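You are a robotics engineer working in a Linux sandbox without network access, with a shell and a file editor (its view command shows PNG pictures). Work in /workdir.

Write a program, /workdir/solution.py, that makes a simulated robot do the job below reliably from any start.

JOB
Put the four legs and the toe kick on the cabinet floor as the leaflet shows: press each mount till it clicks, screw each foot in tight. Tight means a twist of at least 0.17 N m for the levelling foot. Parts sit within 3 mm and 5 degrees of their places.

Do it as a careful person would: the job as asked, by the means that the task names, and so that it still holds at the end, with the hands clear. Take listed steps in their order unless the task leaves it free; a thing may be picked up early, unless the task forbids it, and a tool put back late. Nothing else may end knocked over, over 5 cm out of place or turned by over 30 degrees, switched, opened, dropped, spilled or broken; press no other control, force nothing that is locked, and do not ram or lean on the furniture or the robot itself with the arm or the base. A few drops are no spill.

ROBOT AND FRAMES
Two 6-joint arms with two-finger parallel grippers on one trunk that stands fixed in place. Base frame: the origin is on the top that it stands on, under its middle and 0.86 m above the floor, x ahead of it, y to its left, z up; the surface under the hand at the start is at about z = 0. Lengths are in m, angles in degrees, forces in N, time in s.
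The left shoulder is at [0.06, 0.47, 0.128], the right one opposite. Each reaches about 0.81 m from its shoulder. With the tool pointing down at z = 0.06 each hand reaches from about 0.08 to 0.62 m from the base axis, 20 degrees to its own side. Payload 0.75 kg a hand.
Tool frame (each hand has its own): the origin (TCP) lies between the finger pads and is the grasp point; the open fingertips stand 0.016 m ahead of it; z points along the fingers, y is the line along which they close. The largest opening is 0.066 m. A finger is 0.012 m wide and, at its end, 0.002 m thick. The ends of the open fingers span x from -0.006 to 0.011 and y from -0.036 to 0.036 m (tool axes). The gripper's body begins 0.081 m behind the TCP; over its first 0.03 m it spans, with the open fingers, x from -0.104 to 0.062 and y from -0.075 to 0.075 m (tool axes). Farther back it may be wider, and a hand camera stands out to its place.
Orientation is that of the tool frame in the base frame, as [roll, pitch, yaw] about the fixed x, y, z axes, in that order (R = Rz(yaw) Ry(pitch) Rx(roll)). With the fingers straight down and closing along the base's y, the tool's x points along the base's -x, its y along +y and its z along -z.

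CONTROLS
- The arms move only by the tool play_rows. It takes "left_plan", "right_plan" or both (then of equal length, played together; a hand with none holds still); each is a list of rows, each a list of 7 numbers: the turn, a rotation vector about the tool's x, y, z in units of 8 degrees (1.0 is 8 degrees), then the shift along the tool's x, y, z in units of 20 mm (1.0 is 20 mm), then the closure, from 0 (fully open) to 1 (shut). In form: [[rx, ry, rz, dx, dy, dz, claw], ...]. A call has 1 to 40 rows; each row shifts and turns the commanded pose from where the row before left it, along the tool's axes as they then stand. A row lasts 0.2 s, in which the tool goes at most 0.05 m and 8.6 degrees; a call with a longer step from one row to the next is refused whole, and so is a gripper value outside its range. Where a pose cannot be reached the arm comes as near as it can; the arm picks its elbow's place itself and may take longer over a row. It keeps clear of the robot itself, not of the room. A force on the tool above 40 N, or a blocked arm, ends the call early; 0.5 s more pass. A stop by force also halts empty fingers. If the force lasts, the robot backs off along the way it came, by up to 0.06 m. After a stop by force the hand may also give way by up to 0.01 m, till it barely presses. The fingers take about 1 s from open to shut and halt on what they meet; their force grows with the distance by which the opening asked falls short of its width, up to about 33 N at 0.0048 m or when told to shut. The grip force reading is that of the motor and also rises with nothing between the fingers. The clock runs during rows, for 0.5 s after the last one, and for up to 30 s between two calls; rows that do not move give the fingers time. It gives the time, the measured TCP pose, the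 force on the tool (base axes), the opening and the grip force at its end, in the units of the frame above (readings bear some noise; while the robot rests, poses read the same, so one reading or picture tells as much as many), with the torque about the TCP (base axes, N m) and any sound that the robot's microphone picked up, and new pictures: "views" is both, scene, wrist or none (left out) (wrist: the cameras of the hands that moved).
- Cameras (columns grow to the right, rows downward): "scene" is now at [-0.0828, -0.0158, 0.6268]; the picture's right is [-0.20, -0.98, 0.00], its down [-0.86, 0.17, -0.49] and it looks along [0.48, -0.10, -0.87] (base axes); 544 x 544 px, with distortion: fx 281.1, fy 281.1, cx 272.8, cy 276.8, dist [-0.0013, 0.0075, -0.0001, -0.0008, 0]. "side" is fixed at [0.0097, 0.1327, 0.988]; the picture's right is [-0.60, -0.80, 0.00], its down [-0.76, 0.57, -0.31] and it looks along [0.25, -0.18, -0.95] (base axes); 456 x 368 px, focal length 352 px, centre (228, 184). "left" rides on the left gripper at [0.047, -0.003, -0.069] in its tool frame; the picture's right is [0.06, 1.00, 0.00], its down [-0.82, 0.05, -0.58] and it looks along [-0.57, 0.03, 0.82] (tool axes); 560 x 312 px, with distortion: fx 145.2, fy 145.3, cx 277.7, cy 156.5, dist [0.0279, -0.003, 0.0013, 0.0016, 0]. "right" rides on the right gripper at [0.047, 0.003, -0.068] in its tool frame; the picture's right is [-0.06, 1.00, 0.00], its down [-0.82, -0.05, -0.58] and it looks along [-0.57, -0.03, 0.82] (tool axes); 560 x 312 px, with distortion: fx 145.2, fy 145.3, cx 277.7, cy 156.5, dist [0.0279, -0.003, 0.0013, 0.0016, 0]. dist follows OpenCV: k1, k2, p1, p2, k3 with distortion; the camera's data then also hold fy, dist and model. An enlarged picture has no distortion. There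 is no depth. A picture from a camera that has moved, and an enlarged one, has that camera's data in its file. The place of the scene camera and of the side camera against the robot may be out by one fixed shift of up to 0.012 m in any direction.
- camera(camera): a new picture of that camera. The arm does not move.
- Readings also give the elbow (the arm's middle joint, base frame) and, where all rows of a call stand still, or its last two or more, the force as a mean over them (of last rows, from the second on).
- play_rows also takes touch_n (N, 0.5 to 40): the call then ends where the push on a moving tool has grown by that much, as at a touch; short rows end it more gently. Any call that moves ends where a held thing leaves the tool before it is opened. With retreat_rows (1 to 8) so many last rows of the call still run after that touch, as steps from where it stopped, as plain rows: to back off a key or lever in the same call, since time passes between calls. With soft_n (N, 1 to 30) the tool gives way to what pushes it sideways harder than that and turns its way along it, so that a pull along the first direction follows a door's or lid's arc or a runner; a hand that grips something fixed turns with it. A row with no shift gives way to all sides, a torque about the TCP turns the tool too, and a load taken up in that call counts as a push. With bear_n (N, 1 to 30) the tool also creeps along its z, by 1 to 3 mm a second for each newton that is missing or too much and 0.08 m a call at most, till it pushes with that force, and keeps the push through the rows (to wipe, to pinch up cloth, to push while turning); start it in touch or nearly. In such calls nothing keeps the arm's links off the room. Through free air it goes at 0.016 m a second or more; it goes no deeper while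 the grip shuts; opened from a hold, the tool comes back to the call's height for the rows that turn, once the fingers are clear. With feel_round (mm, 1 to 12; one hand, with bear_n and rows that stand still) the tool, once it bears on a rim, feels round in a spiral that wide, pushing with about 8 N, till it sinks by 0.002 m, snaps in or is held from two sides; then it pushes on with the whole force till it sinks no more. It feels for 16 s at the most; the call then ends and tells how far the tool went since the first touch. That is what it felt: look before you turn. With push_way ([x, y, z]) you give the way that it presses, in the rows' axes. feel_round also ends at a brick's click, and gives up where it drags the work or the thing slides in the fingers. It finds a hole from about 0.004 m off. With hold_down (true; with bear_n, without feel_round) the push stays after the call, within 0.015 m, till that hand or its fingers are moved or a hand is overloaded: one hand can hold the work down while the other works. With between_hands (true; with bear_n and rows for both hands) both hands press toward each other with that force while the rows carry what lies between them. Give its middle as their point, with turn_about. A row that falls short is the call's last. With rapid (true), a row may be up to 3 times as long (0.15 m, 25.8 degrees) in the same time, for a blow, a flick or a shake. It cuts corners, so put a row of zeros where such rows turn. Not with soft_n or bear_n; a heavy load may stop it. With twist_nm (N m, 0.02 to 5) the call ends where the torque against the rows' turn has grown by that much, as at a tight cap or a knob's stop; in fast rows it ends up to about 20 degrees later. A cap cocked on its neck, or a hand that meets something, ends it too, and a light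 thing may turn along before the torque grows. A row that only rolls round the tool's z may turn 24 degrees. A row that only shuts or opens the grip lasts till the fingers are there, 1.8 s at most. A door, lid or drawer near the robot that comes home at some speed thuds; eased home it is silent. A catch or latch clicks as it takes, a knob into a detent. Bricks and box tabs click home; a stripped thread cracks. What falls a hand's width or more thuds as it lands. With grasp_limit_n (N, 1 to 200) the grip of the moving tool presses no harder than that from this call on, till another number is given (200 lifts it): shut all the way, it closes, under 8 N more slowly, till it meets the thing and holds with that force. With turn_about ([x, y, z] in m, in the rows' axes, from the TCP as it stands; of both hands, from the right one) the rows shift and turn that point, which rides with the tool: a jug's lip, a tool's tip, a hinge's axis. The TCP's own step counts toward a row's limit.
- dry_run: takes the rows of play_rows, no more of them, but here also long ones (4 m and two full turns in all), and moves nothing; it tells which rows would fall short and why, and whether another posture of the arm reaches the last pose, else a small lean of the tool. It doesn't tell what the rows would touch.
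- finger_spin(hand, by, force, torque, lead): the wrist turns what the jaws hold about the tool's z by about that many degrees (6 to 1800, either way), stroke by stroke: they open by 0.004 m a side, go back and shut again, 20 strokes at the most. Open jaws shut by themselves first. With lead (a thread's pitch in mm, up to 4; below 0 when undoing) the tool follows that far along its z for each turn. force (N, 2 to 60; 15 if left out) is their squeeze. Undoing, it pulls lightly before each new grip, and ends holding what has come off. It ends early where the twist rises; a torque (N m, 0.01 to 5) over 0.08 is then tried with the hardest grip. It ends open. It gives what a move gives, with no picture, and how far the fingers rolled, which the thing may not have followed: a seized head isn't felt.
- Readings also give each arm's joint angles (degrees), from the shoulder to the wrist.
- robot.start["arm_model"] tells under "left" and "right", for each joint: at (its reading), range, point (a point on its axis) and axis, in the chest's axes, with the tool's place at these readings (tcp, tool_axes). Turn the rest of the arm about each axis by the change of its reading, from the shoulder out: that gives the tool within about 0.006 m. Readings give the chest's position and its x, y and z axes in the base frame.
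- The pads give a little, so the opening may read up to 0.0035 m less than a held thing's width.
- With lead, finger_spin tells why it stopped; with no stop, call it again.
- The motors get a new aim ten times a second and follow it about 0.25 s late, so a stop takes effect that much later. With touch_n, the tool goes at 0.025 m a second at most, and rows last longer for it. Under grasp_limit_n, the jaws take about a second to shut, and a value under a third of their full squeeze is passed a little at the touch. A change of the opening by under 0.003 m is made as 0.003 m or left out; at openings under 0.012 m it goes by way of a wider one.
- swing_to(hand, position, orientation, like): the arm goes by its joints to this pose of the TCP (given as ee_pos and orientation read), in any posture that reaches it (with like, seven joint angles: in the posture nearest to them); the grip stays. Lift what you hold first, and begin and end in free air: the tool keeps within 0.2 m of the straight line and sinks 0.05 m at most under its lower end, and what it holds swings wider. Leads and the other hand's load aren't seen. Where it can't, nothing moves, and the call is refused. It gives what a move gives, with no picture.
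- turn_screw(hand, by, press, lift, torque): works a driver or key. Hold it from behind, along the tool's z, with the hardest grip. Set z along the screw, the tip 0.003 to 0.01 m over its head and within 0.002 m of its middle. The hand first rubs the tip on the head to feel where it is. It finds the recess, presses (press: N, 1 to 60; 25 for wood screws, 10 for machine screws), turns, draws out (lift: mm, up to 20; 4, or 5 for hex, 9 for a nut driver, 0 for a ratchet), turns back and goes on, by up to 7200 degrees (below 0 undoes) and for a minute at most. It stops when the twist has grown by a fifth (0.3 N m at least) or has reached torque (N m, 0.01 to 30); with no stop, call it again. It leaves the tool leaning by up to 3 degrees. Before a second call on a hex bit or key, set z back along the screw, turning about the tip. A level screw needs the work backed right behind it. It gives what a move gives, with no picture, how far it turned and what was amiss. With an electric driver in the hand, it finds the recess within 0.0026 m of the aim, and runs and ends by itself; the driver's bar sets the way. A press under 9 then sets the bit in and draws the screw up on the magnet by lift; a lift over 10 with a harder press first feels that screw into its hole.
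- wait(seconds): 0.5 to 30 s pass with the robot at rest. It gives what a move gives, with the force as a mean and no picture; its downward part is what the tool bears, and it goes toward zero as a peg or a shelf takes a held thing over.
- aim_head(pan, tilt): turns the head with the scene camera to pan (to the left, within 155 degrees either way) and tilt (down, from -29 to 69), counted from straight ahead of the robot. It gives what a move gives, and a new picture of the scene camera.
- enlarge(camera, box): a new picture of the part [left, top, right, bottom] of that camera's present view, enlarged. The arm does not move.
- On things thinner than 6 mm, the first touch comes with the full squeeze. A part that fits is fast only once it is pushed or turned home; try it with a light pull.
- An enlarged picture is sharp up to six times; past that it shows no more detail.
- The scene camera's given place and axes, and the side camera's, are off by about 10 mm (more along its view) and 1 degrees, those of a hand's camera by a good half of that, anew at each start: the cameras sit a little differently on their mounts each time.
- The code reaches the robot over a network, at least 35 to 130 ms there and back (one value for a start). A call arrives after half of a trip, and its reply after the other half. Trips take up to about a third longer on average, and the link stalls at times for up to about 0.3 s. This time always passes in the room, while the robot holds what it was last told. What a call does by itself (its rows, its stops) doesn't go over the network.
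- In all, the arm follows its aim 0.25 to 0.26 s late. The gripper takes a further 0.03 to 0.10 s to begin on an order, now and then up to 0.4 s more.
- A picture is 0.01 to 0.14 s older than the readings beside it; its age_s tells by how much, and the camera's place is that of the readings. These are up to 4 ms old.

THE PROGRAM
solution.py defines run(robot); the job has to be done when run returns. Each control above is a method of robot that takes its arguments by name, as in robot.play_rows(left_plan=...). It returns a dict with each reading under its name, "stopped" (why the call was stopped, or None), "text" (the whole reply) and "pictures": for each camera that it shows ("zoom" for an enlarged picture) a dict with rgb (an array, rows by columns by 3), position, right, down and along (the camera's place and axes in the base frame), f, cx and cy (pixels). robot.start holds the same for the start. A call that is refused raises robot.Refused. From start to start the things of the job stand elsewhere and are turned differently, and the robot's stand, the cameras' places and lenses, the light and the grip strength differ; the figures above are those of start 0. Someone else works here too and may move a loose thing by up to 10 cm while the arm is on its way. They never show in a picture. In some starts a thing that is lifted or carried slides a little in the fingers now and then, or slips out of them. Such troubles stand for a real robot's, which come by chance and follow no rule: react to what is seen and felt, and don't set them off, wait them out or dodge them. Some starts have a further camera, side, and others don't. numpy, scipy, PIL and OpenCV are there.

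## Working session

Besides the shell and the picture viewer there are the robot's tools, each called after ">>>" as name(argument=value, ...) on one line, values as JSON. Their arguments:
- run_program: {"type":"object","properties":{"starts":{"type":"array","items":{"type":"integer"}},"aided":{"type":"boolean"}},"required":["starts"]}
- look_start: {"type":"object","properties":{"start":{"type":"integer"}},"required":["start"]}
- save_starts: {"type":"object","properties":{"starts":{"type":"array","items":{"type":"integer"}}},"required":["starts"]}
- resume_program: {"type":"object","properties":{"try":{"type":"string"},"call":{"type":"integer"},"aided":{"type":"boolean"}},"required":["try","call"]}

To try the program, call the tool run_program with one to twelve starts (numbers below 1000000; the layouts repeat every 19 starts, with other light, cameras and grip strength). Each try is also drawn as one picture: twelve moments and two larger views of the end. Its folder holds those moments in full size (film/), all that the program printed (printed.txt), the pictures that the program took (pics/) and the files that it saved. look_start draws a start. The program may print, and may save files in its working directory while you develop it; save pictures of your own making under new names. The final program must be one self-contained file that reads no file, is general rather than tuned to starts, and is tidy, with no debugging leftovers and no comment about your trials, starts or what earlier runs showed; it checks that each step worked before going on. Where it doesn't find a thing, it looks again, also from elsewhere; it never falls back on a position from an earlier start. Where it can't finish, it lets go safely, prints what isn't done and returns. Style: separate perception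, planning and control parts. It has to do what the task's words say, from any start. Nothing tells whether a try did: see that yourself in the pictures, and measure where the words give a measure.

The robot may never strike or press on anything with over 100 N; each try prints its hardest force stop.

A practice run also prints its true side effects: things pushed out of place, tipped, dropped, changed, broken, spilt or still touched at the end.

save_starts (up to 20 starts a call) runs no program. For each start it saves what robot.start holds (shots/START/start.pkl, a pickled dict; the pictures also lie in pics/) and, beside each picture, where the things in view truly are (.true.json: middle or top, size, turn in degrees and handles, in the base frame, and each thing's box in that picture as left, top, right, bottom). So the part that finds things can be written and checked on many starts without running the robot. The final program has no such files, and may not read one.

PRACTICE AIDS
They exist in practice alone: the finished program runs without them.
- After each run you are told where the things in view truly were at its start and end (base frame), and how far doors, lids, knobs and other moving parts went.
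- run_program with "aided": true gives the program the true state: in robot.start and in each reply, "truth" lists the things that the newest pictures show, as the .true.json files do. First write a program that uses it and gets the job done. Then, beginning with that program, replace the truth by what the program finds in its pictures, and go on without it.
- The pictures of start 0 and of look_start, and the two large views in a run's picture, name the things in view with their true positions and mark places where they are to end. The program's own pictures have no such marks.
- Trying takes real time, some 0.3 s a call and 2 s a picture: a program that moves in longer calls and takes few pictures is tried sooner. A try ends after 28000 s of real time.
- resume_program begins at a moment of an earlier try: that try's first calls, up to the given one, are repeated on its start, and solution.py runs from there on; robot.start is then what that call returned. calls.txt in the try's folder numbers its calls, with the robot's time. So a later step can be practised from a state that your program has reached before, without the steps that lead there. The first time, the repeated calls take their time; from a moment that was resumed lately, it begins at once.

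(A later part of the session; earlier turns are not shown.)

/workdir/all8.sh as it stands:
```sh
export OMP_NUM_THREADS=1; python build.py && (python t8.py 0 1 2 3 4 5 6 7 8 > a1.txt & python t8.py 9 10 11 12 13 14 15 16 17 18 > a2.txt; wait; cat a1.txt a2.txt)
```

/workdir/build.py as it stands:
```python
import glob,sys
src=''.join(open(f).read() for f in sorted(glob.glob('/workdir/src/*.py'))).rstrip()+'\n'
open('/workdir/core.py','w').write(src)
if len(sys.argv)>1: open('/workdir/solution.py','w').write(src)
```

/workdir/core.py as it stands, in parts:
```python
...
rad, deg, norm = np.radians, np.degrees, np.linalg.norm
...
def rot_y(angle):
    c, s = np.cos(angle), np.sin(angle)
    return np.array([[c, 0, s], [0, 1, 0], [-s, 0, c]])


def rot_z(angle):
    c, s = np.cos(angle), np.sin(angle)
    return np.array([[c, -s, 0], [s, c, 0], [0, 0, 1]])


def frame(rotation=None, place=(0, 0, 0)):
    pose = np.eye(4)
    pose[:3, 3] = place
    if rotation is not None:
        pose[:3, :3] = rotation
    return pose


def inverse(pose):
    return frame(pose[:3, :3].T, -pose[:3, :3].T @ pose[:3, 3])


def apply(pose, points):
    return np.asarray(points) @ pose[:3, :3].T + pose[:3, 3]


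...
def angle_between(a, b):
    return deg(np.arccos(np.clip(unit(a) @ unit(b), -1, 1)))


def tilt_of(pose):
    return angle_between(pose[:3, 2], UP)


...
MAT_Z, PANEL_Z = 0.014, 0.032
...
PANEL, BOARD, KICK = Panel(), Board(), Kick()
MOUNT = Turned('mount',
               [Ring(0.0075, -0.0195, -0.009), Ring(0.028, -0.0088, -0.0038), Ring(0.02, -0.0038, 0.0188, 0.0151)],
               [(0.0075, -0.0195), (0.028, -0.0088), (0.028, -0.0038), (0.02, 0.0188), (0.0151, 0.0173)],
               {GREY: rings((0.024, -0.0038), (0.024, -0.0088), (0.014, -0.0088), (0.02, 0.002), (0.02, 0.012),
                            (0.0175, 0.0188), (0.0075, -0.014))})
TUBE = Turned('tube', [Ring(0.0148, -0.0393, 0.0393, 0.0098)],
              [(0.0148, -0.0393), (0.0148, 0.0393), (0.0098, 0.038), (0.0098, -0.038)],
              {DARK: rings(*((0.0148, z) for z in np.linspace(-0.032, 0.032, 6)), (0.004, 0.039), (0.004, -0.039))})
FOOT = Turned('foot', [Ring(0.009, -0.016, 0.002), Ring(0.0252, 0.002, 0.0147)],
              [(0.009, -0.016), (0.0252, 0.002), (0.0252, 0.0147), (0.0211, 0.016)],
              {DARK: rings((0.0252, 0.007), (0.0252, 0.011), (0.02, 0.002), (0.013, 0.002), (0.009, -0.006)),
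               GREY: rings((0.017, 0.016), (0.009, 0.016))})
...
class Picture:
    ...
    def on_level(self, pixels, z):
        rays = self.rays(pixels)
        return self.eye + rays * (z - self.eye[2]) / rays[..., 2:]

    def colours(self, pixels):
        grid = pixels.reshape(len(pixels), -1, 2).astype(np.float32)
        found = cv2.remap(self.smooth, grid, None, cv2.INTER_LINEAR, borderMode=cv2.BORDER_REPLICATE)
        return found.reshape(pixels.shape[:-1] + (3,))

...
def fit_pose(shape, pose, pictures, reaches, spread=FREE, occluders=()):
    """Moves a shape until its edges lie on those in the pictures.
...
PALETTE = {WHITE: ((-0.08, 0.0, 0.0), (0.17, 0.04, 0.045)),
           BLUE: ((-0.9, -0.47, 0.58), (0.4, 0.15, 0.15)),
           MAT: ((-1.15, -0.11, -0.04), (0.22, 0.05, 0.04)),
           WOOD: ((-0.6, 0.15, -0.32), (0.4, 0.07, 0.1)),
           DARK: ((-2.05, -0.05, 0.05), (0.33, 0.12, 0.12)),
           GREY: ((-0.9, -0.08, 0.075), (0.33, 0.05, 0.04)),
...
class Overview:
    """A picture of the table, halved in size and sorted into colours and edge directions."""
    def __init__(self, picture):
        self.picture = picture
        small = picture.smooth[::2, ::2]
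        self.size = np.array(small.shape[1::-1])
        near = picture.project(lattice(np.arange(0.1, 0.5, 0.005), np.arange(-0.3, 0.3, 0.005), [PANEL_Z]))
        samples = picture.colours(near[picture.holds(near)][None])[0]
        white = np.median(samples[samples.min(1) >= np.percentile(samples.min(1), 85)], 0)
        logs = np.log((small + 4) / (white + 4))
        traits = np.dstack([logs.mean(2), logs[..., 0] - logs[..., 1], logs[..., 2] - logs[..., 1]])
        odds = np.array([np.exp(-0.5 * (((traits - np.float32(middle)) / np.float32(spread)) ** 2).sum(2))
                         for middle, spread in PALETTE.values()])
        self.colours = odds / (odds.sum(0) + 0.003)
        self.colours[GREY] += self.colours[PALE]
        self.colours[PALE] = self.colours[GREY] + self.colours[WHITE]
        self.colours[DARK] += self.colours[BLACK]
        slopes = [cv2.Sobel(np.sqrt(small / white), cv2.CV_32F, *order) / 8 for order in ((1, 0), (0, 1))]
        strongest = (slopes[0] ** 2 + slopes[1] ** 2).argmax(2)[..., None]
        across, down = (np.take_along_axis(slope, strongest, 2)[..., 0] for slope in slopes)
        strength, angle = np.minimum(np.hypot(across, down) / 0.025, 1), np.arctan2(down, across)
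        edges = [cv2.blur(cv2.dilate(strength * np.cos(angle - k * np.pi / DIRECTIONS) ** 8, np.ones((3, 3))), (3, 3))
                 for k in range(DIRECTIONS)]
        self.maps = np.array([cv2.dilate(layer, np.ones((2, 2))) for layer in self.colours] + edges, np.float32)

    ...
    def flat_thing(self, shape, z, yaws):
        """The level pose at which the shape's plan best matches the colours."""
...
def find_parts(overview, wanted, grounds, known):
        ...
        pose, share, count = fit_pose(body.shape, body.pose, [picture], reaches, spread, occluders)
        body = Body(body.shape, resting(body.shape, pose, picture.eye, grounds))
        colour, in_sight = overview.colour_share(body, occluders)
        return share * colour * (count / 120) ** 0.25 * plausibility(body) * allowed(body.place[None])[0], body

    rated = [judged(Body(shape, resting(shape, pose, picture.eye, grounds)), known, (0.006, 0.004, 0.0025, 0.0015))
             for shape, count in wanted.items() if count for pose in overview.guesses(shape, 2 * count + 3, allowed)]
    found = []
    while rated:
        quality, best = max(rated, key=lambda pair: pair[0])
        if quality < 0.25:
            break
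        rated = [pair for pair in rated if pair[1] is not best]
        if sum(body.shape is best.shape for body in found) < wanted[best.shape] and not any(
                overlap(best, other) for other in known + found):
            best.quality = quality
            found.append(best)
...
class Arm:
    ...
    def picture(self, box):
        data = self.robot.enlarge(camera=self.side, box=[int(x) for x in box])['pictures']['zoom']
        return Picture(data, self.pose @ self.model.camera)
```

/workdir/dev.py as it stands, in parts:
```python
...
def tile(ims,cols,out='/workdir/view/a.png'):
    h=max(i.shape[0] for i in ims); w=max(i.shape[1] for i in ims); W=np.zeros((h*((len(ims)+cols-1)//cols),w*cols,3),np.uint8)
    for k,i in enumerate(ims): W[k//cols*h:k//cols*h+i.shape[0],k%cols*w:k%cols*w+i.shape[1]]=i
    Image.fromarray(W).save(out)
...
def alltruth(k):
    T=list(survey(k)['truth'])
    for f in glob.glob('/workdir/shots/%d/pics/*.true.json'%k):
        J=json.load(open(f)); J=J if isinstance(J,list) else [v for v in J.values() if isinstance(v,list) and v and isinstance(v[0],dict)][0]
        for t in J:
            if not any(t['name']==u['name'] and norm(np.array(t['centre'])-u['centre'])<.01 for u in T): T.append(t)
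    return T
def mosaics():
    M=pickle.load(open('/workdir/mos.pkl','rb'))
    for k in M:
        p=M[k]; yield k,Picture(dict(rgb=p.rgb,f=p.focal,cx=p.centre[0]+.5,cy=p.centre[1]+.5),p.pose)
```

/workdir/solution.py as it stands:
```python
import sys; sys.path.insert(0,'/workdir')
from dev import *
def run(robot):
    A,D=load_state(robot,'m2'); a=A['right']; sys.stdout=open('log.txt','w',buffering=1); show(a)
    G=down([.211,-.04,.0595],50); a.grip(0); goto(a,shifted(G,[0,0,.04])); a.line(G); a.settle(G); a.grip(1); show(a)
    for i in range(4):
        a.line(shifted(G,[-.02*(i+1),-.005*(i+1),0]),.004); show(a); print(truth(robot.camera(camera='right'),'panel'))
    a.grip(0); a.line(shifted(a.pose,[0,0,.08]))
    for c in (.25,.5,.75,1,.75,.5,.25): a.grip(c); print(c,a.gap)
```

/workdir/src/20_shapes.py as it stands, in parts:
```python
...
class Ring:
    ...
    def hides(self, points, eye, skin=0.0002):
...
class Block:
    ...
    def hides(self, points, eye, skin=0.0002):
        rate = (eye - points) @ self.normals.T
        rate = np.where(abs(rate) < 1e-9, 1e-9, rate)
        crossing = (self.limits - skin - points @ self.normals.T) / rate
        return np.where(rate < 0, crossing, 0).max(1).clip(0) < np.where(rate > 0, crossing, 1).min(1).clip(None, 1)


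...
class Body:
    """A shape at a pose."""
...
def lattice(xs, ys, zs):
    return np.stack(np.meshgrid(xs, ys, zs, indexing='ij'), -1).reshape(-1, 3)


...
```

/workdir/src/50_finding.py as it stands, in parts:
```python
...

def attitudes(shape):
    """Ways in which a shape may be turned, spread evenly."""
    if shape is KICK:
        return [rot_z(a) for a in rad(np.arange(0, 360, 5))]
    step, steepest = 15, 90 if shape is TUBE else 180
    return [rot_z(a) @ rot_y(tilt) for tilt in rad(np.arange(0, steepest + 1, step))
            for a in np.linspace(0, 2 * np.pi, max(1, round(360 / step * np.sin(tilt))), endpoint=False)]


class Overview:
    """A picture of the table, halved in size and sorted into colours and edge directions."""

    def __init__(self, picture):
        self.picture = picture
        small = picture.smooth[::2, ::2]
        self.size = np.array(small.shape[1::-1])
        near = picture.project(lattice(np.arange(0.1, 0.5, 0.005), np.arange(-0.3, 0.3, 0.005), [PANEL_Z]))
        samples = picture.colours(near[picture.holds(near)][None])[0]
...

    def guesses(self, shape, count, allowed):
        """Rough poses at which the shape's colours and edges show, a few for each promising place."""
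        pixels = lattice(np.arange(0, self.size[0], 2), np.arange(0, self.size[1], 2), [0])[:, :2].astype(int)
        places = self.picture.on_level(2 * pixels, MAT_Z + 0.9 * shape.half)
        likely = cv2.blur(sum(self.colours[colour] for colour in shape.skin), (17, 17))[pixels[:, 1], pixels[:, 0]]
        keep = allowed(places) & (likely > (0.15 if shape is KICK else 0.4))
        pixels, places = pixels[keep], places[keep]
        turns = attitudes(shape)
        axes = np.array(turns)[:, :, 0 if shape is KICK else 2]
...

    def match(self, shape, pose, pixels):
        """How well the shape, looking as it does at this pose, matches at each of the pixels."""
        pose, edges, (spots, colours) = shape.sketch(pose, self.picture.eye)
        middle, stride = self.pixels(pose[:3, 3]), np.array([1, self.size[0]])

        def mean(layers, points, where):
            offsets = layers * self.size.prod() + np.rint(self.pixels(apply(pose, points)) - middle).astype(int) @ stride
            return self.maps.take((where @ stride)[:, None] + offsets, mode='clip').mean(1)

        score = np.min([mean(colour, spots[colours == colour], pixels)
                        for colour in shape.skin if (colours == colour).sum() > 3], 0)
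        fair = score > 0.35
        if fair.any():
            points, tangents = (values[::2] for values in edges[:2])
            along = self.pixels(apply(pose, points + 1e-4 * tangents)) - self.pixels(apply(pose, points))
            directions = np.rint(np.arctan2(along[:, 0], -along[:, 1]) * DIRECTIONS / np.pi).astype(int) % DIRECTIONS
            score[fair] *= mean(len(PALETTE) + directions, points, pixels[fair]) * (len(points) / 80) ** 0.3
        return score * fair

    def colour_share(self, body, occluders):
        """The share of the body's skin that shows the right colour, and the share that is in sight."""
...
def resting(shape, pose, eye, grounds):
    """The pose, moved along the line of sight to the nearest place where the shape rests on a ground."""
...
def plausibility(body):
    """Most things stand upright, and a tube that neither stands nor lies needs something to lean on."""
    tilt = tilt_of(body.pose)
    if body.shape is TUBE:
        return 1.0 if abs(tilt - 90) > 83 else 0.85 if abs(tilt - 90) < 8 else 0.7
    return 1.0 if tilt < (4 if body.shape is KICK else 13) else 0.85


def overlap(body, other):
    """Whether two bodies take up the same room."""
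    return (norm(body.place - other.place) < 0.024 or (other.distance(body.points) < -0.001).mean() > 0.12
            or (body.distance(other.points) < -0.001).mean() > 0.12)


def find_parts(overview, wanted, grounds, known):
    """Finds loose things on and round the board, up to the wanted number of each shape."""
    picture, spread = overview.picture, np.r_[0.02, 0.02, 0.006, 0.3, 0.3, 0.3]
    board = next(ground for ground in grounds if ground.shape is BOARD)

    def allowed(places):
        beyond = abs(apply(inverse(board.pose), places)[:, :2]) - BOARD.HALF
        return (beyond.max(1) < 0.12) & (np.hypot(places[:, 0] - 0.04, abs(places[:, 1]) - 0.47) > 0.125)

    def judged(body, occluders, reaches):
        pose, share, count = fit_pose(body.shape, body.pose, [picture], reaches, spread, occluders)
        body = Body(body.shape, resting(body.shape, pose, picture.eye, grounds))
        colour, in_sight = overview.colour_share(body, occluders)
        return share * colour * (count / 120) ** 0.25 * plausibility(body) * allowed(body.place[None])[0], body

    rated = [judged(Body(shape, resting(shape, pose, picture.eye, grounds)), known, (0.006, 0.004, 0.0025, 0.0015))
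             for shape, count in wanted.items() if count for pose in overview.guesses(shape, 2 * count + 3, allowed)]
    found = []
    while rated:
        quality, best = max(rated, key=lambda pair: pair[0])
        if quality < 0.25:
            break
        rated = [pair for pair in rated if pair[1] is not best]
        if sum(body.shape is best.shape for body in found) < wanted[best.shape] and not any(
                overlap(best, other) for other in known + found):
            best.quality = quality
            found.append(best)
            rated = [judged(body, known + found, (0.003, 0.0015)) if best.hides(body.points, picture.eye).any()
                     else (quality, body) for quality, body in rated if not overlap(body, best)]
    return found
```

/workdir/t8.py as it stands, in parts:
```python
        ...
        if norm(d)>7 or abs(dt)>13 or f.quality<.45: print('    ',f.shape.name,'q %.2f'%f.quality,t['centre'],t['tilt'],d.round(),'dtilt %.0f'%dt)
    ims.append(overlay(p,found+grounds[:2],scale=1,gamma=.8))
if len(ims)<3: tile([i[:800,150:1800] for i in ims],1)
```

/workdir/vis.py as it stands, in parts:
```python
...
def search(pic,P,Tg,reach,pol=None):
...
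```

View /workdir/view/a.png

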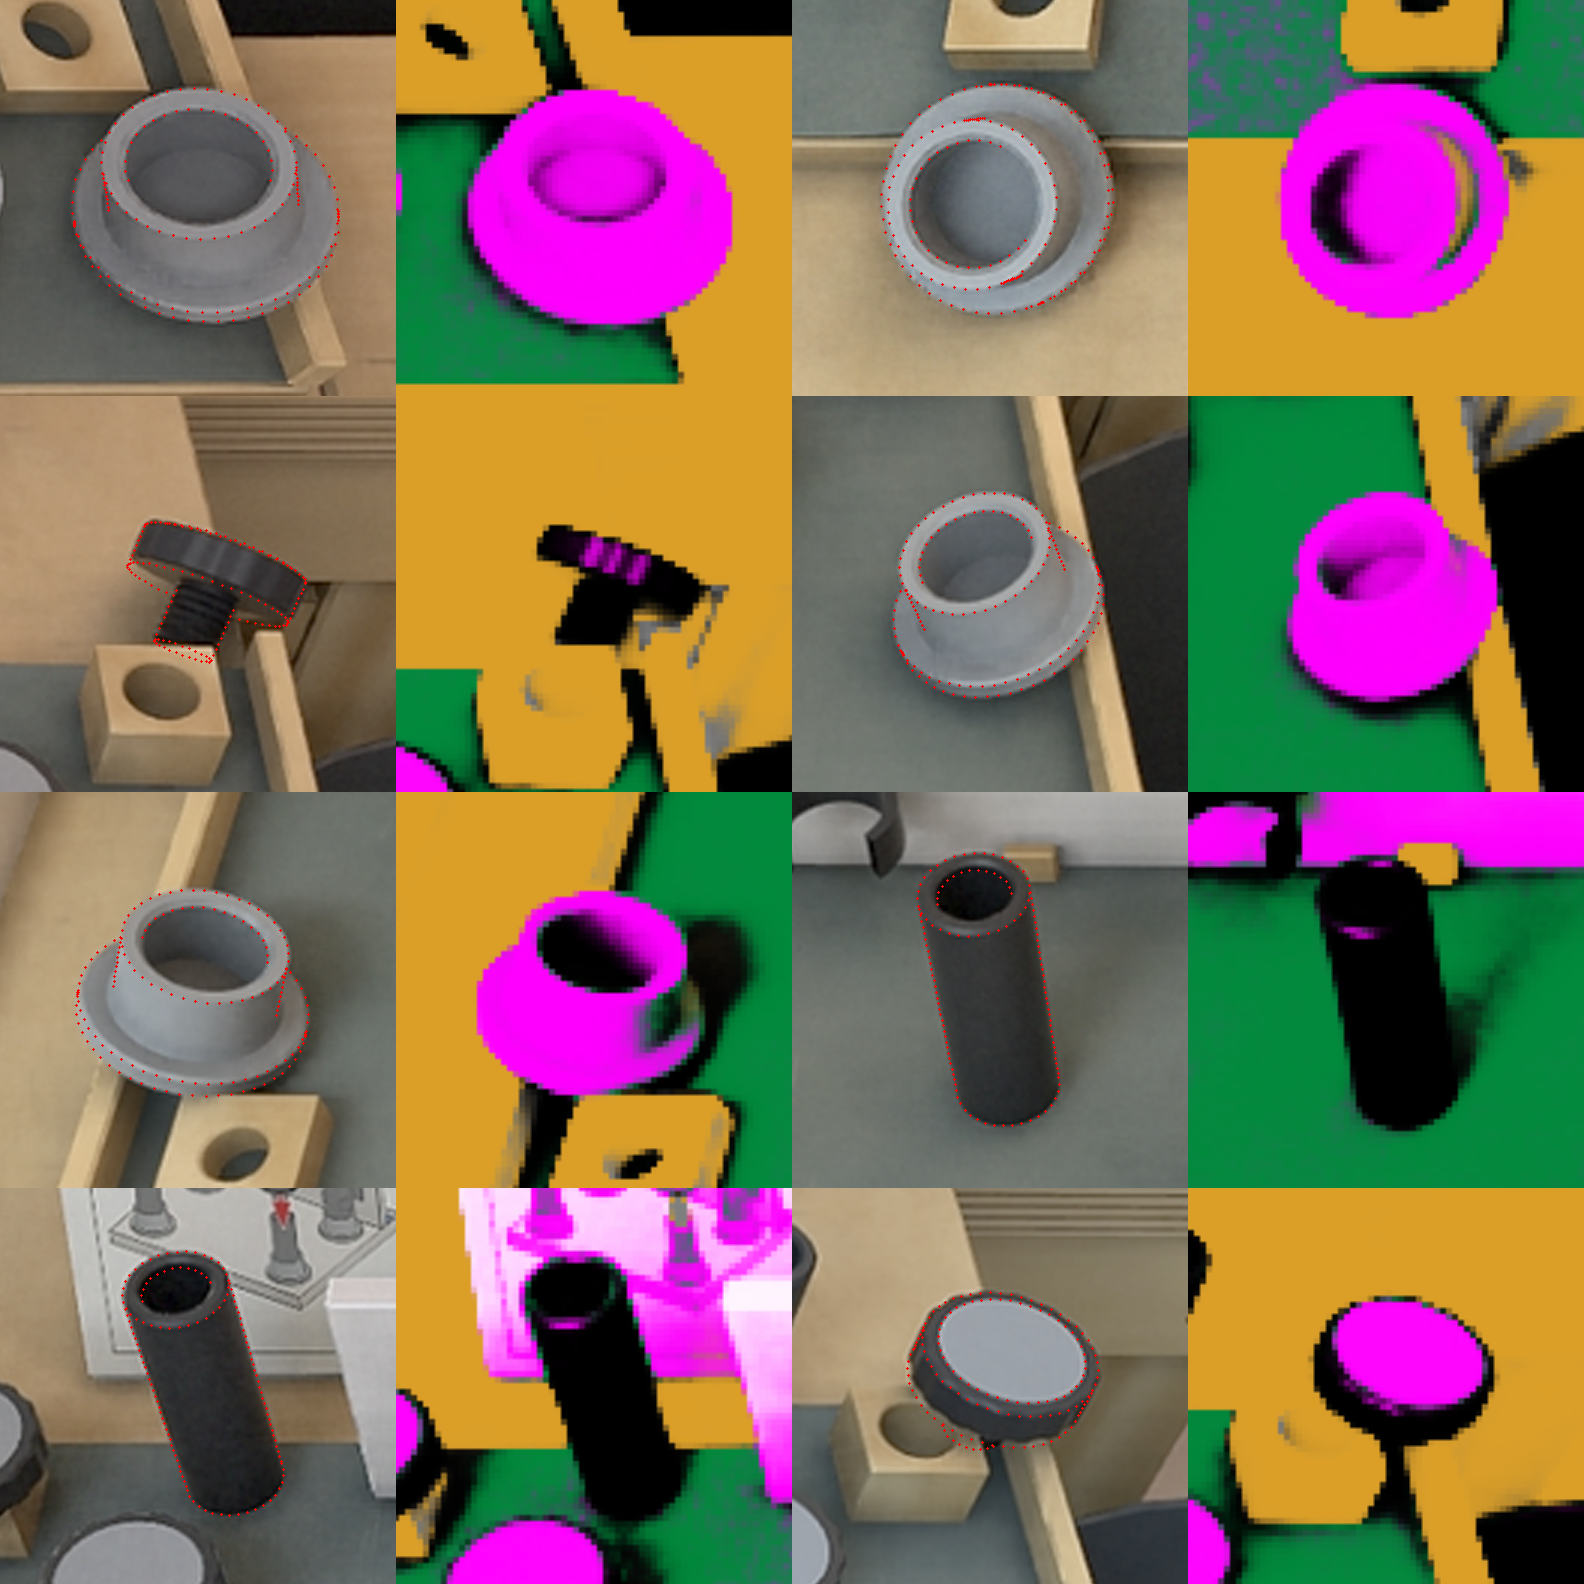

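```bash
cd /workdir && export OMP_NUM_THREADS=1 && python - <<'E'
s=open('src/50_finding.py').read()
a=s.index("def attitudes"); b=s.index("class Overview")
s=s[:a]+'''def attitudes(shape, step):
    """Ways in which a shape may be turned, about step degrees apart; the first is upright."""
    if shape is KICK:
        return [rot_z(a) for a in rad(np.arange(0, 360, step / 4))]
    return [rot_z(a) @ rot_y(tilt) for tilt in rad(np.arange(0, 91 if shape is TUBE else 181, step))
            for a in np.linspace(0, 2 * np.pi, max(1, round(360 / step * np.sin(tilt))), endpoint=False)]


'''+s[b:]
a=s.index("    def guesses"); b=s.index("    def match")
s=s[:a]+'''    def places(self, shape, count, allowed):
        """The pixels at which the shape's colours and edges show best."""
        pixels = lattice(np.arange(0, self.size[0], 2), np.arange(0, self.size[1], 2), [0])[:, :2].astype(int)
        places = self.picture.on_level(2 * pixels, MAT_Z + 0.9 * shape.half)
        likely = cv2.blur(sum(self.colours[colour] for colour in shape.skin), (17, 17))[pixels[:, 1], pixels[:, 0]]
        keep = allowed(places) & (likely > (0.15 if shape is KICK else 0.35))
        pixels, places, scores = pixels[keep], places[keep], np.zeros(keep.sum())
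        cells, turns = (places[:, :2] // 0.15) @ [1, 100], attitudes(shape, 30)
        for cell in np.unique(cells):
            here = cells == cell
            scores[here] = np.max([self.match(shape, frame(turn, places[here].mean(0)), pixels[here])
                                   for turn in turns], 0)
        found = []
        while len(found) < count and scores.max(initial=0) > 0.1:
            found.append(pixels[scores.argmax()])
            scores[norm(places - places[scores.argmax()], axis=1) < 0.022] = 0
        return found

    def guesses(self, shape, pixel):
        """A few different poses at which the shape matches round the pixel."""
        pixels = pixel + lattice(np.arange(-7, 8), np.arange(-7, 8), [0])[:, :2].astype(int)
        places = self.picture.on_level(2 * pixels, MAT_Z + 0.9 * shape.half)
        turns = np.array(attitudes(shape, 15))
        scores = np.array([self.match(shape, frame(turn, places.mean(0)), pixels) for turn in turns])
        merit, axes = scores.max(1), turns[:, :, 0 if shape is KICK else 2]
        merit[0] *= 1.3
        for _ in range(4):
            k = merit.argmax()
            if merit[k] > 0.6 * scores.max():
                yield frame(turns[k], places[scores[k].argmax()])
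            merit *= 1 - 0.15 * (axes @ axes[k] > 0.85)
            merit[k] = 0

'''+s[b:]
s=s.replace("""    rated = [judged(Body(shape, resting(shape, pose, picture.eye, grounds)), known, (0.006, 0.004, 0.0025, 0.0015))
             for shape, count in wanted.items() if count for pose in overview.guesses(shape, 2 * count + 3, allowed)]
""","""    rated = [judged(Body(shape, resting(shape, pose, picture.eye, grounds)), known, (0.003, 0.003, 0.002, 0.0015))
             for shape, count in wanted.items() if count
             for pixel in overview.places(shape, 2 * count + 3, allowed) for pose in overview.guesses(shape, pixel)]
""")
s=s.replace("(len(points) / 80) ** 0.3","(len(points) / 80) ** 0.15").replace("(count / 120) ** 0.25","(count / 120) ** 0.2")
open('src/50_finding.py','w').write(s)
E
sh all8.sh
```

```text
0 t 12.9 13 minq 0.54
     mount q 0.54 [0.205, -0.364, 0.034] 27 [-5.  3.  7.] dtilt 93
1 t 12.6 13 minq 0.66
2 t 13.5 13 minq 0.56
3 t 14.0 13 minq 0.46
     foot q 0.46 [0.519, -0.195, 0.021] 65 [-6.  3.  9.] dtilt -2
4 t 12.8 13 minq 0.50
5 t 12.3 13 minq 0.62
6 t 12.4 13 minq 0.41
     foot q 0.41 [0.506, -0.282, 0.017] 50 [-15.   5.  13.] dtilt 3
7 t 12.7 13 minq 0.53
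     tube q 0.53 [0.372, -0.178, 0.054] 0 [ -45. -160.  -38.] dtilt 88
8 t 12.1 13 minq 0.46
9 t 10.4 13 minq 0.39
     mount q 0.47 [0.406, -0.207, 0.034] 27 [1. 0. 0.] dtilt -22
     tube q 0.46 [0.584, 0.24, 0.042] 41 [-13.  -3.   9.] dtilt 8
     foot q 0.39 [0.499, 0.386, 0.017] 50 [-3. -2.  3.] dtilt 7
10 t 11.7 13 minq 0.27
     foot q 0.48 [0.569, 0.312, 0.023] 72 [-3. -4.  5.] dtilt -2
     mount q 0.27 [0.322, 0.343, 0.036] 3 [302. 119. -10.] dtilt 44
11 t 12.9 13 minq 0.53
12 t 13.2 13 minq 0.47
     tube q 0.63 [0.485, 0.195, 0.054] 0 [ 25.   6. -25.] dtilt 89
     foot q 0.53 [0.512, -0.252, 0.022] 67 [-7.  0.  7.] dtilt -3
13 t 13.6 13 minq 0.51
     mount q 0.52 [0.362, -0.261, 0.034] 27 [-11.   3.   5.] dtilt 128
     tube q 0.51 [0.357, -0.193, 0.054] 0 [ 18.  -8. -24.] dtilt 89
14 t 11.2 13 minq 0.60
15 t 13.5 13 minq 0.48
16 t 13.0 13 minq 0.63
     tube q 0.70 [0.513, 0.246, 0.054] 0 [7. 2. 0.] dtilt 3
17 t 12.8 13 minq 0.61
18 t 12.2 13 minq 0.54
```

```bash
cd /workdir && export OMP_NUM_THREADS=1 && cat > t10.py <<'E'
from dev import *
cases={0:[(.205,-.364,.034)],9:[(.406,-.207,.034)],12:[(.485,.195,.054)],13:[(.362,-.261,.034),(.357,-.193,.054)],10:[(.322,.343,.036)],7:[(.372,-.178,.054)]}
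ims=[]
for k,p in mosaics():
    if k not in cases: continue
    O=Overview(p); T=alltruth(k)
    G=O.flat_thing(PANEL,PANEL_Z,rad(np.arange(0,360,3)))
    F,sh,n=fit_pose(PANEL,G,[p],(.02,.012,.006,.003,.0015,.001),np.r_[[.03]*3,[.04]*3])
    t=[t for t in T if 'panel' in t['name']][0]; Tp=frame(rot_z(rad(t['yaw'])),np.r_[t['centre'][:2],.032]); p.pose=Tp@inverse(F)@p.pose
    for c in cases[k]:
        t=min(T,key=lambda t:norm(np.array(t['centre'])-c)); S={'leg mount':MOUNT,'leg tube':TUBE,'levelling foot':FOOT}[t['name']]
        R=[]
        for a in range(0,360,20):
            P,sh,n=fit_pose(S,frame(rot_z(rad(a))@rot_y(rad(t['tilt'])),t['centre']),[p],(.004,.0025,.0015),np.r_[.004,.004,.002,.1,.1,.1]); R.append((sh,n,P))
        sh,n,P=max(R,key=lambda r:r[0]); px=np.rint(O.pixels(P[:3,3])).astype(int)
        pl=O.places(S,11,lambda q:(abs(q[:,1])<.42)&(q[:,0]>.1)&(q[:,0]<.62)); j=np.argmin([norm(q-px) for q in pl])
        print(k,t['name'],'true %.2f'%sh,'templ %.2f'%O.match(S,P,px[None])[0],'place',j,pl[j]-px)
        for g in O.guesses(S,pl[j]):
            q=np.rint(O.pixels(g[:3,3])).astype(int); F,sh,n=fit_pose(S,g,[p],(.003,.003,.002,.0015),np.r_[0.02, 0.02, 0.006, 0.3, 0.3, 0.3])
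            print('    ',q-px,'ang %.0f'%angle_between(g[:3,2],P[:3,2]),'templ %.2f'%O.match(S,g,q[None])[0],'-> %.2f'%sh,'ang %.0f'%angle_between(F[:3,2],P[:3,2]))
        u,v=px; w=33; E=O.maps[len(PALETTE):].max(0)
        ims+=[cv2.resize(p.rgb[2*(v-w):2*(v+w),2*(u-w):2*(u+w)],(264,264)),cv2.resize(np.dstack([E*255]*3)[v-w:v+w,u-w:u+w].astype(np.uint8),(264,264))]
tile(ims,6)
E
python t10.py
```

```text
0 leg mount true 0.83 templ 0.97 place 1 [1 1]
     [0 1] ang 27 templ 0.78 -> 0.49 ang 24
     [0 1] ang 18 templ 0.86 -> 0.56 ang 12
     [2 1] ang 146 templ 0.78 -> 0.71 ang 145
     [1 4] ang 170 templ 0.78 -> 0.57 ang 176
7 leg tube true 0.73 templ 0.73 place 4 [0 0]
     [ 1 -1] ang 1 templ 0.73 -> 0.76 ang 2
     [ 2 -6] ang 59 templ 0.69 -> 0.65 ang 61
     [1 1] ang 91 templ 0.62 -> 0.53 ang 91
     [ 1 -1] ang 74 templ 0.64 -> 0.64 ang 76
9 leg mount true 0.86 templ 0.92 place 2 [1 1]
     [0 1] ang 27 templ 0.71 -> 0.55 ang 26
     [ 1 -1] ang 144 templ 0.79 -> 0.61 ang 146
     [0 0] ang 38 templ 0.77 -> 0.48 ang 38
     [0 1] ang 148 templ 0.77 -> 0.57 ang 154
10 leg mount true 0.96 templ 0.88 place 2 [1 0]
     [0 0] ang 3 templ 0.89 -> 0.91 ang 0
     [3 0] ang 149 templ 0.76 -> 0.59 ang 151
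     [-1  0] ang 44 templ 0.75 -> 0.52 ang 42
     [1 1] ang 72 templ 0.73 -> 0.49 ang 74
12 leg tube true 0.90 templ 0.89 place 1 [1 0]
     [0 0] ang 1 templ 0.89 -> 0.90 ang 0
     [1 5] ang 74 templ 0.73 -> 0.50 ang 74
     [0 0] ang 61 templ 0.73 -> 0.54 ang 58
     [0 0] ang 89 templ 0.73 -> 0.65 ang 87
13 leg mount true 0.87 templ 0.94 place 1 [ 0 -1]
     [-1  1] ang 28 templ 0.73 -> 0.55 ang 30
     [2 1] ang 22 templ 0.83 -> 0.47 ang 23
     [-1 -1] ang 28 templ 0.79 -> 0.47 ang 27
     [1 3] ang 177 templ 0.75 -> 0.61 ang 175
13 leg tube true 0.87 templ 0.83 place 2 [1 0]
     [1 0] ang 1 templ 0.87 -> 0.84 ang 2
     [0 1] ang 74 templ 0.77 -> 0.76 ang 77
     [1 1] ang 91 templ 0.68 -> 0.57 ang 93
     [-2  7] ang 59 templ 0.76 -> 0.65 ang 61
```

View /workdir/view/a.png

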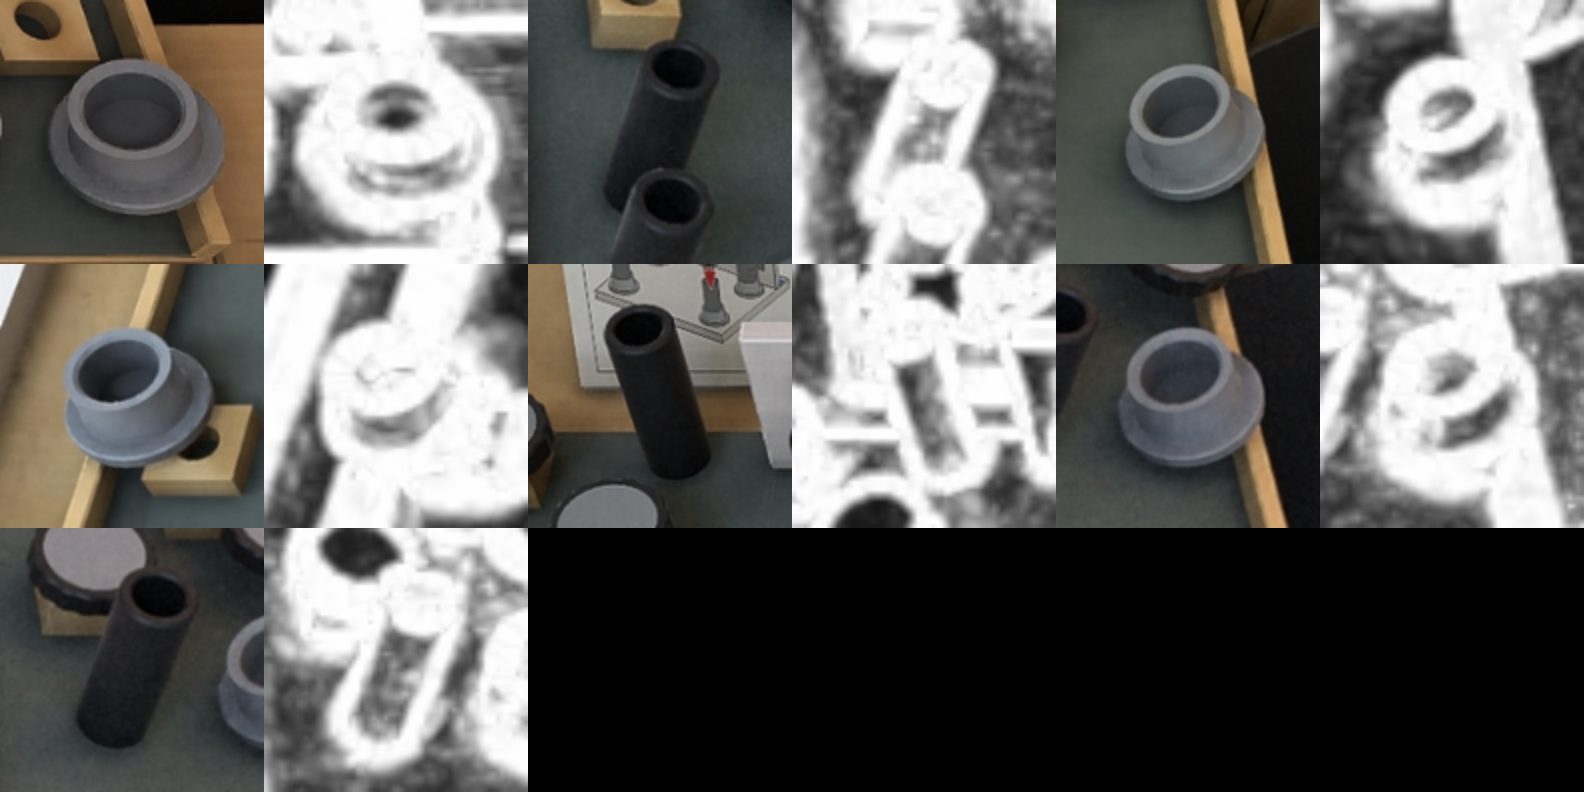

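```bash
cd /workdir && export OMP_NUM_THREADS=1 && python - <<'E'
s=open('src/50_finding.py').read()
s=s.replace("""        merit[0] *= 1.3
        for _ in range(4):
            k = merit.argmax()
            if merit[k] > 0.6 * scores.max():
                yield frame(turns[k], places[scores[k].argmax()])
            merit *= 1 - 0.15 * (axes @ axes[k] > 0.85)
            merit[k] = 0
""","""        picks = {0}
        for _ in range(4):
            k = merit.argmax()
            picks.add(k)
            merit *= 1 - 0.04 * (axes @ axes[k] > 0.85)
            merit[k] = 0
        return [frame(turns[k], places[scores[k].argmax()]) for k in picks if scores[k].max() > 0.7 * scores.max()]
""")
s=s.replace("np.hypot(across, down) / 0.025, 1)","np.hypot(across, down) / 0.035, 1)")
open('src/50_finding.py','w').write(s)
E
python build.py; sed 's/^    found = \[\]\n    while rated//' core.py | sed 's/^    while rated:/    global RATED; RATED=list(rated)\n    while rated:/' > core2.py; sed 's/from dev import \*/from dev import *\nimport core2\nfrom core2 import */' t8.py > t8d.py; cat >> t8d.py <<'E'
c=np.array(eval(os.environ['C']))
for q,b in core2.RATED:
    if norm(b.place-c)<.05: print(b.shape.name,'%.2f'%q,(b.place-c)*1000,'%.0f'%tilt_of(b.pose))
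E
C=.485,.195,.054 python t8d.py 12; C=.322,.343,.036 python t8d.py 10;  C=.357,-.193,.054 python t8d.py 13
```

```text
12 t 11.9 13 minq 0.53
     foot q 0.53 [0.512, -0.252, 0.022] 67 [-7.  0.  7.] dtilt -3
tube 0.84 [ 1.37 -1.47 -0.63] 1
tube 0.49 [12.46  2.45  1.59] 14
tube 0.27 [ 8.46  1.13 -6.03] 56
tube 0.34 [ 12.39   2.53 -24.51] 78
10 t 11.0 13 minq 0.28
     foot q 0.51 [0.569, 0.312, 0.023] 72 [-3. -4.  6.] dtilt -2
     mount q 0.28 [0.322, 0.343, 0.036] 3 [303. 102.  -9.] dtilt 131
mount 0.91 [ 2.08  0.63 -1.63] 3
mount 0.91 [ 2.08  0.61 -1.63] 3
mount 0.90 [ 2.07  0.61 -1.63] 3
mount 0.37 [-3.23 -5.42  4.8 ] 150
13 t 12.9 13 minq 0.51
     tube q 0.51 [0.357, -0.193, 0.054] 0 [ 18.  -8. -24.] dtilt 89
tube 0.76 [ 0.92  0.05 -0.62] 1
tube 0.47 [ 12.47  -5.68 -16.69] 77
tube 0.42 [-7.49  3.7  -8.31] 61
tube 0.50 [ 17.96  -8.21 -23.88] 88
tube 0.54 [10.88 -4.67 -0.69] 0
tube 0.43 [ 20.88  -9.51 -15.67] 75
tube 0.45 [18.94 -8.1   1.24] 31
tube 0.43 [18.19 -8.11 -6.11] 57
tube 0.38 [10.89 -5.24  0.96] 33
foot 0.36 [ 20.83 -13.84 -12.12] 104
foot 0.37 [ 25.06  -2.68 -10.94] 122
foot 0.31 [ 24.3   -3.03 -10.95] 118
foot 0.41 [ 24.58  -5.77 -11.64] 108
```

```bash
cd /workdir && export OMP_NUM_THREADS=1 && cat >> t8.py <<'E'
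E
python - <<'E'
s=open('/workdir/t8.py').read()
s=s.replace("    ims.append(","    for t in T:\n        if t['name'] in ('leg mount','leg tube','levelling foot') and min(norm(f.place-t['centre']) for f in found)>.03: print('    MISSING',t['name'],t['centre'],t['tilt'])\n    ims.append(")
open('/workdir/t8.py','w').write(s)
E
python t8.py 10 13
```

```text
10 t 12.4 13 minq 0.28
     foot q 0.51 [0.569, 0.312, 0.023] 72 [-3. -4.  6.] dtilt -2
     mount q 0.28 [0.322, 0.343, 0.036] 3 [303. 102.  -9.] dtilt 131
    MISSING leg mount [0.173, -0.118, 0.026] 110
13 t 12.8 13 minq 0.51
     tube q 0.51 [0.357, -0.193, 0.054] 0 [ 18.  -8. -24.] dtilt 89
    MISSING leg tube [0.119, -0.254, 0.015] 90
```

View /workdir/view/a.png

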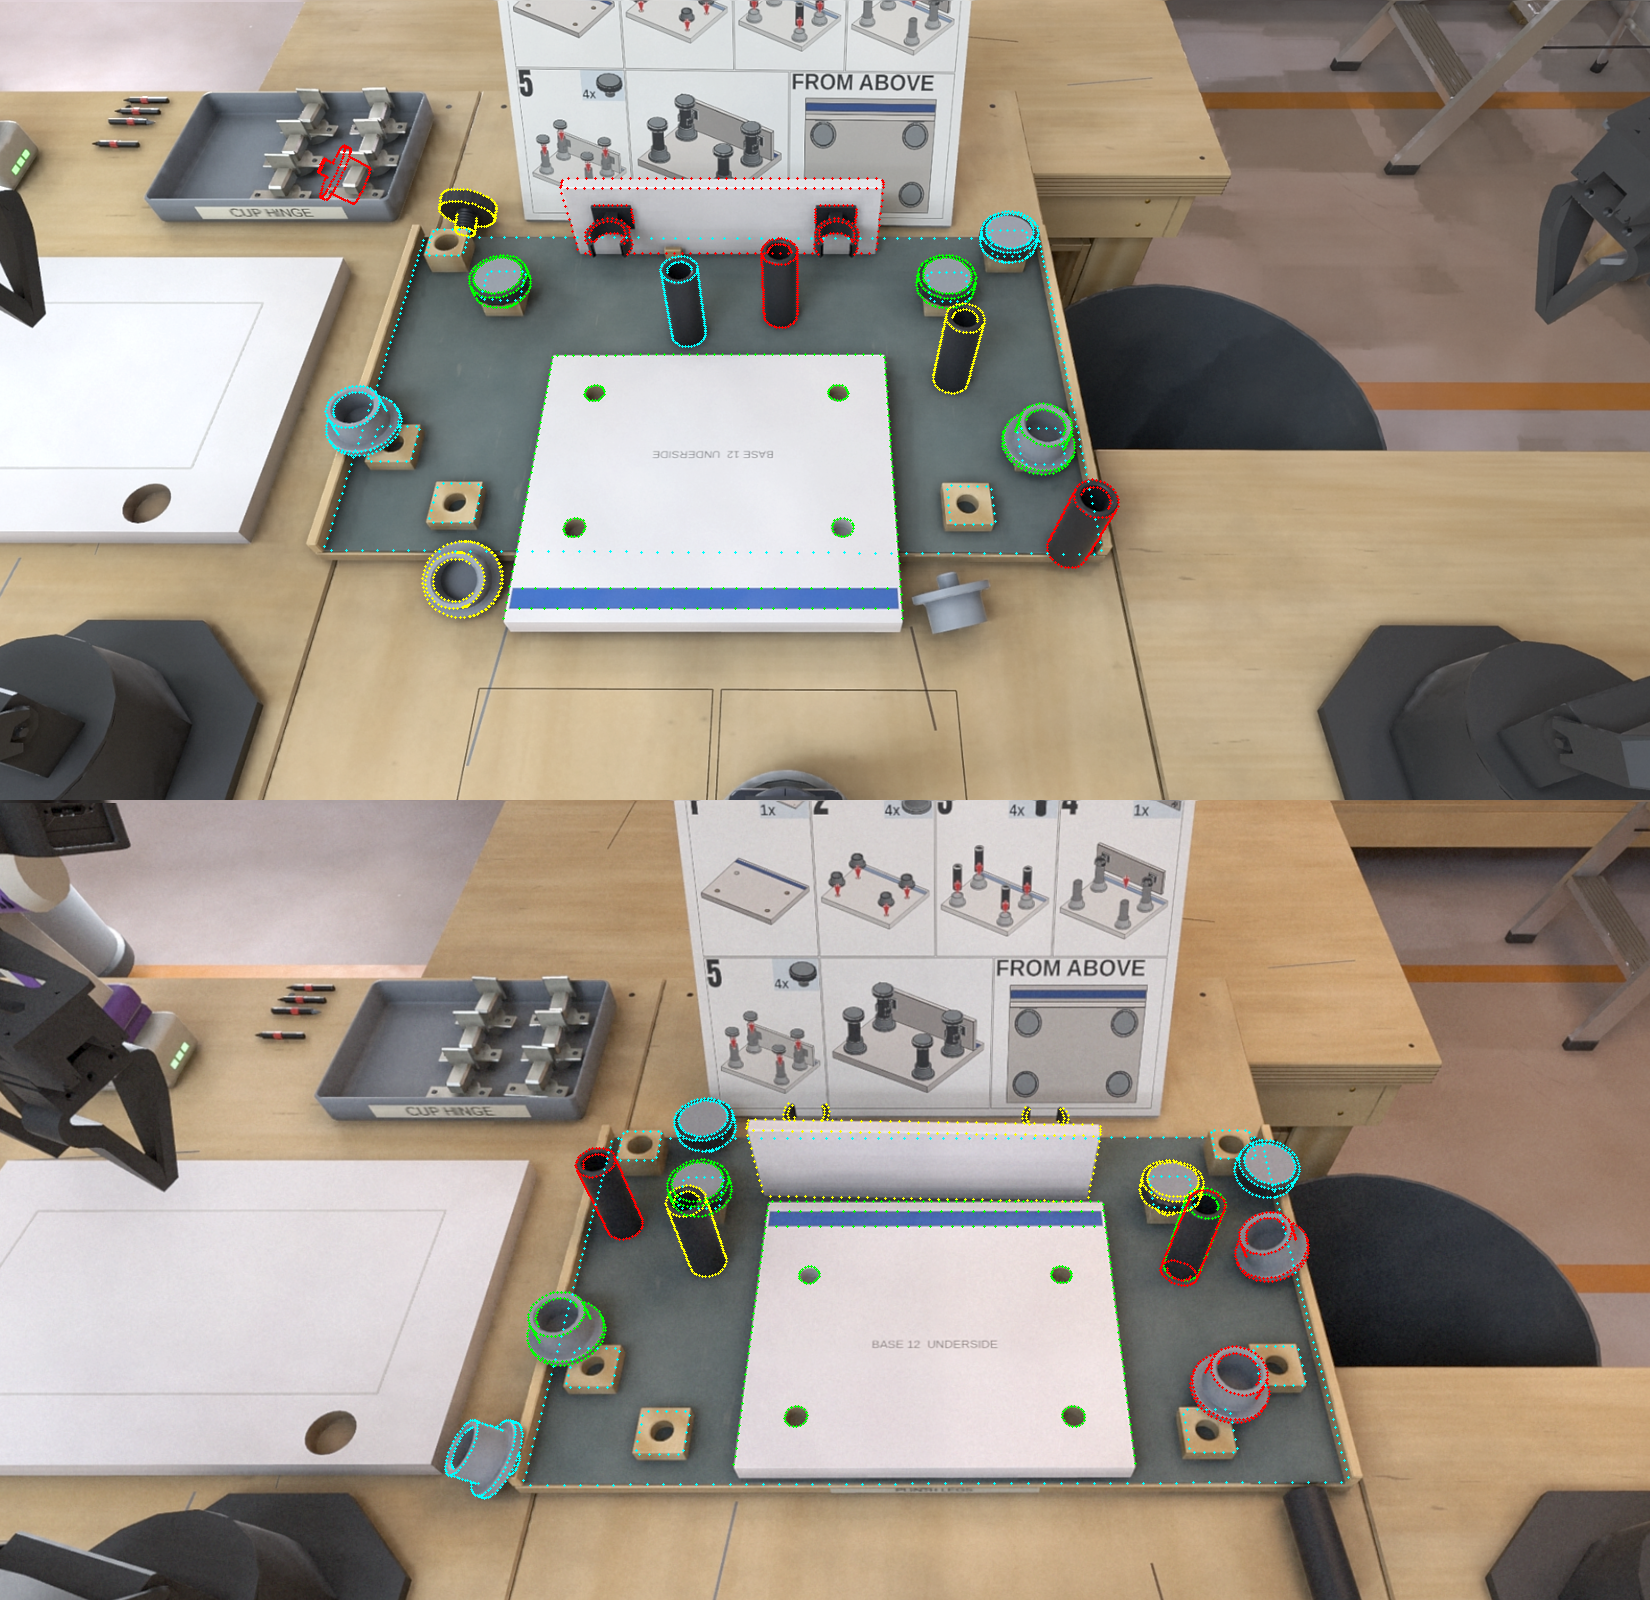

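```bash
cd /workdir && export OMP_NUM_THREADS=1 && rm core2.py t8d.py && python - <<'E'
s=open('src/50_finding.py').read()
a=s.index("def find_parts")
s=s[:a]+'''def find_parts(overview, wanted, grounds, known):
    """Finds loose things on and round the board, up to the wanted number of each shape.

    The clearest are taken first; what they explain or hide is left out of the further search."""
    picture, spread = overview.picture, np.r_[0.02, 0.02, 0.006, 0.3, 0.3, 0.3]
    board = next(ground for ground in grounds if ground.shape is BOARD)
    found, rated = [], []

    def allowed(places):
        beyond = abs(apply(inverse(board.pose), places)[:, :2]) - BOARD.HALF
        return (beyond.max(1) < 0.13) & (np.hypot(places[:, 0] - 0.04, abs(places[:, 1]) - 0.47) > 0.125)

    def missing(shape):
        return wanted[shape] - sum(body.shape is shape for body in found)

    def judged(shape, pose, reaches):
        pose, share, count = fit_pose(shape, pose, [picture], reaches, spread, known + found)
        body = Body(shape, resting(shape, pose, picture.eye, grounds))
        colour, in_sight = overview.colour_share(body, known + found)
        body.quality = share * colour * (count / 120) ** 0.2 * min(2 * in_sight, 1) * plausibility(body)
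        return body

    queues = {shape: overview.places(shape, allowed) for shape in wanted if wanted[shape]}
    for batch, bar in ((1, 0.58), (5, 0.48), (14, 0.3)):
        for shape, queue in queues.items():
            taken = [overview.pixels(body.place) for body in known + found]
            queue = [pixel for pixel in queue if all(norm(pixel - other) > 8 for other in taken)]
            count = missing(shape) and missing(shape) + batch
            rated += [judged(shape, resting(shape, pose, picture.eye, grounds), (0.003, 0.003, 0.002, 0.0015))
                      for pixel in queue[:count] for pose in overview.guesses(shape, pixel)]
            queues[shape] = queue[count:]
        while True:
            rated = [body for body in rated if missing(body.shape) and body.quality > 0.2
                     and not any(overlap(body, other) for other in known + found)]
            best = max(rated, key=lambda body: body.quality, default=None)
            if best is None or best.quality < bar:
                break
            found.append(best)
            rated = [judged(body.shape, body.pose, (0.003, 0.0015)) if best.hides(body.points, picture.eye).any()
                     else body for body in rated if not overlap(body, best)]
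    return found


'''
s=s.replace("def places(self, shape, count, allowed):","def places(self, shape, allowed):").replace("while len(found) < count and scores","while len(found) < 40 and scores")
s=s.replace("The pixels at which the shape's colours and edges show best.","The pixels at which the shape's colours and edges show, the best first.")
s=s.replace("attitudes(shape, 30)","attitudes(shape, 22.5)")
open('src/50_finding.py','w').write(s)
E
sh all8.sh
```

```text
0 t 12.1 13 minq 0.62
1 t 12.8 13 minq 0.66
2 t 12.3 13 minq 0.57
3 t 12.7 13 minq 0.46
     foot q 0.46 [0.519, -0.195, 0.021] 65 [-6.  3.  9.] dtilt -2
4 t 9.2 13 minq 0.50
5 t 8.9 13 minq 0.62
6 t 14.8 13 minq 0.41
     foot q 0.41 [0.506, -0.282, 0.017] 50 [-15.   5.  13.] dtilt 3
7 t 11.1 13 minq 0.59
8 t 17.1 13 minq 0.46
9 t 21.3 13 minq 0.39
     tube q 0.46 [0.584, 0.24, 0.042] 41 [-13.  -3.   9.] dtilt 8
     foot q 0.39 [0.499, 0.386, 0.017] 50 [-3. -2.  3.] dtilt 7
10 t 13.2 13 minq 0.51
     foot q 0.51 [0.569, 0.312, 0.023] 72 [-3. -4.  6.] dtilt -2
11 t 13.2 13 minq 0.53
12 t 9.1 13 minq 0.53
     foot q 0.53 [0.512, -0.252, 0.022] 67 [-7.  0.  7.] dtilt -3
13 t 12.0 13 minq 0.50
     tube q 0.50 [0.119, -0.254, 0.015] 90 [ 146. -105.   23.] dtilt -44
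    MISSING leg tube [0.119, -0.254, 0.015] 90
14 t 11.8 13 minq 0.60
15 t 15.7 13 minq 0.55
16 t 12.5 13 minq 0.66
     tube q 0.70 [0.513, 0.246, 0.054] 0 [7. 2. 0.] dtilt 3
17 t 12.7 13 minq 0.61
18 t 13.8 13 minq 0.54
```

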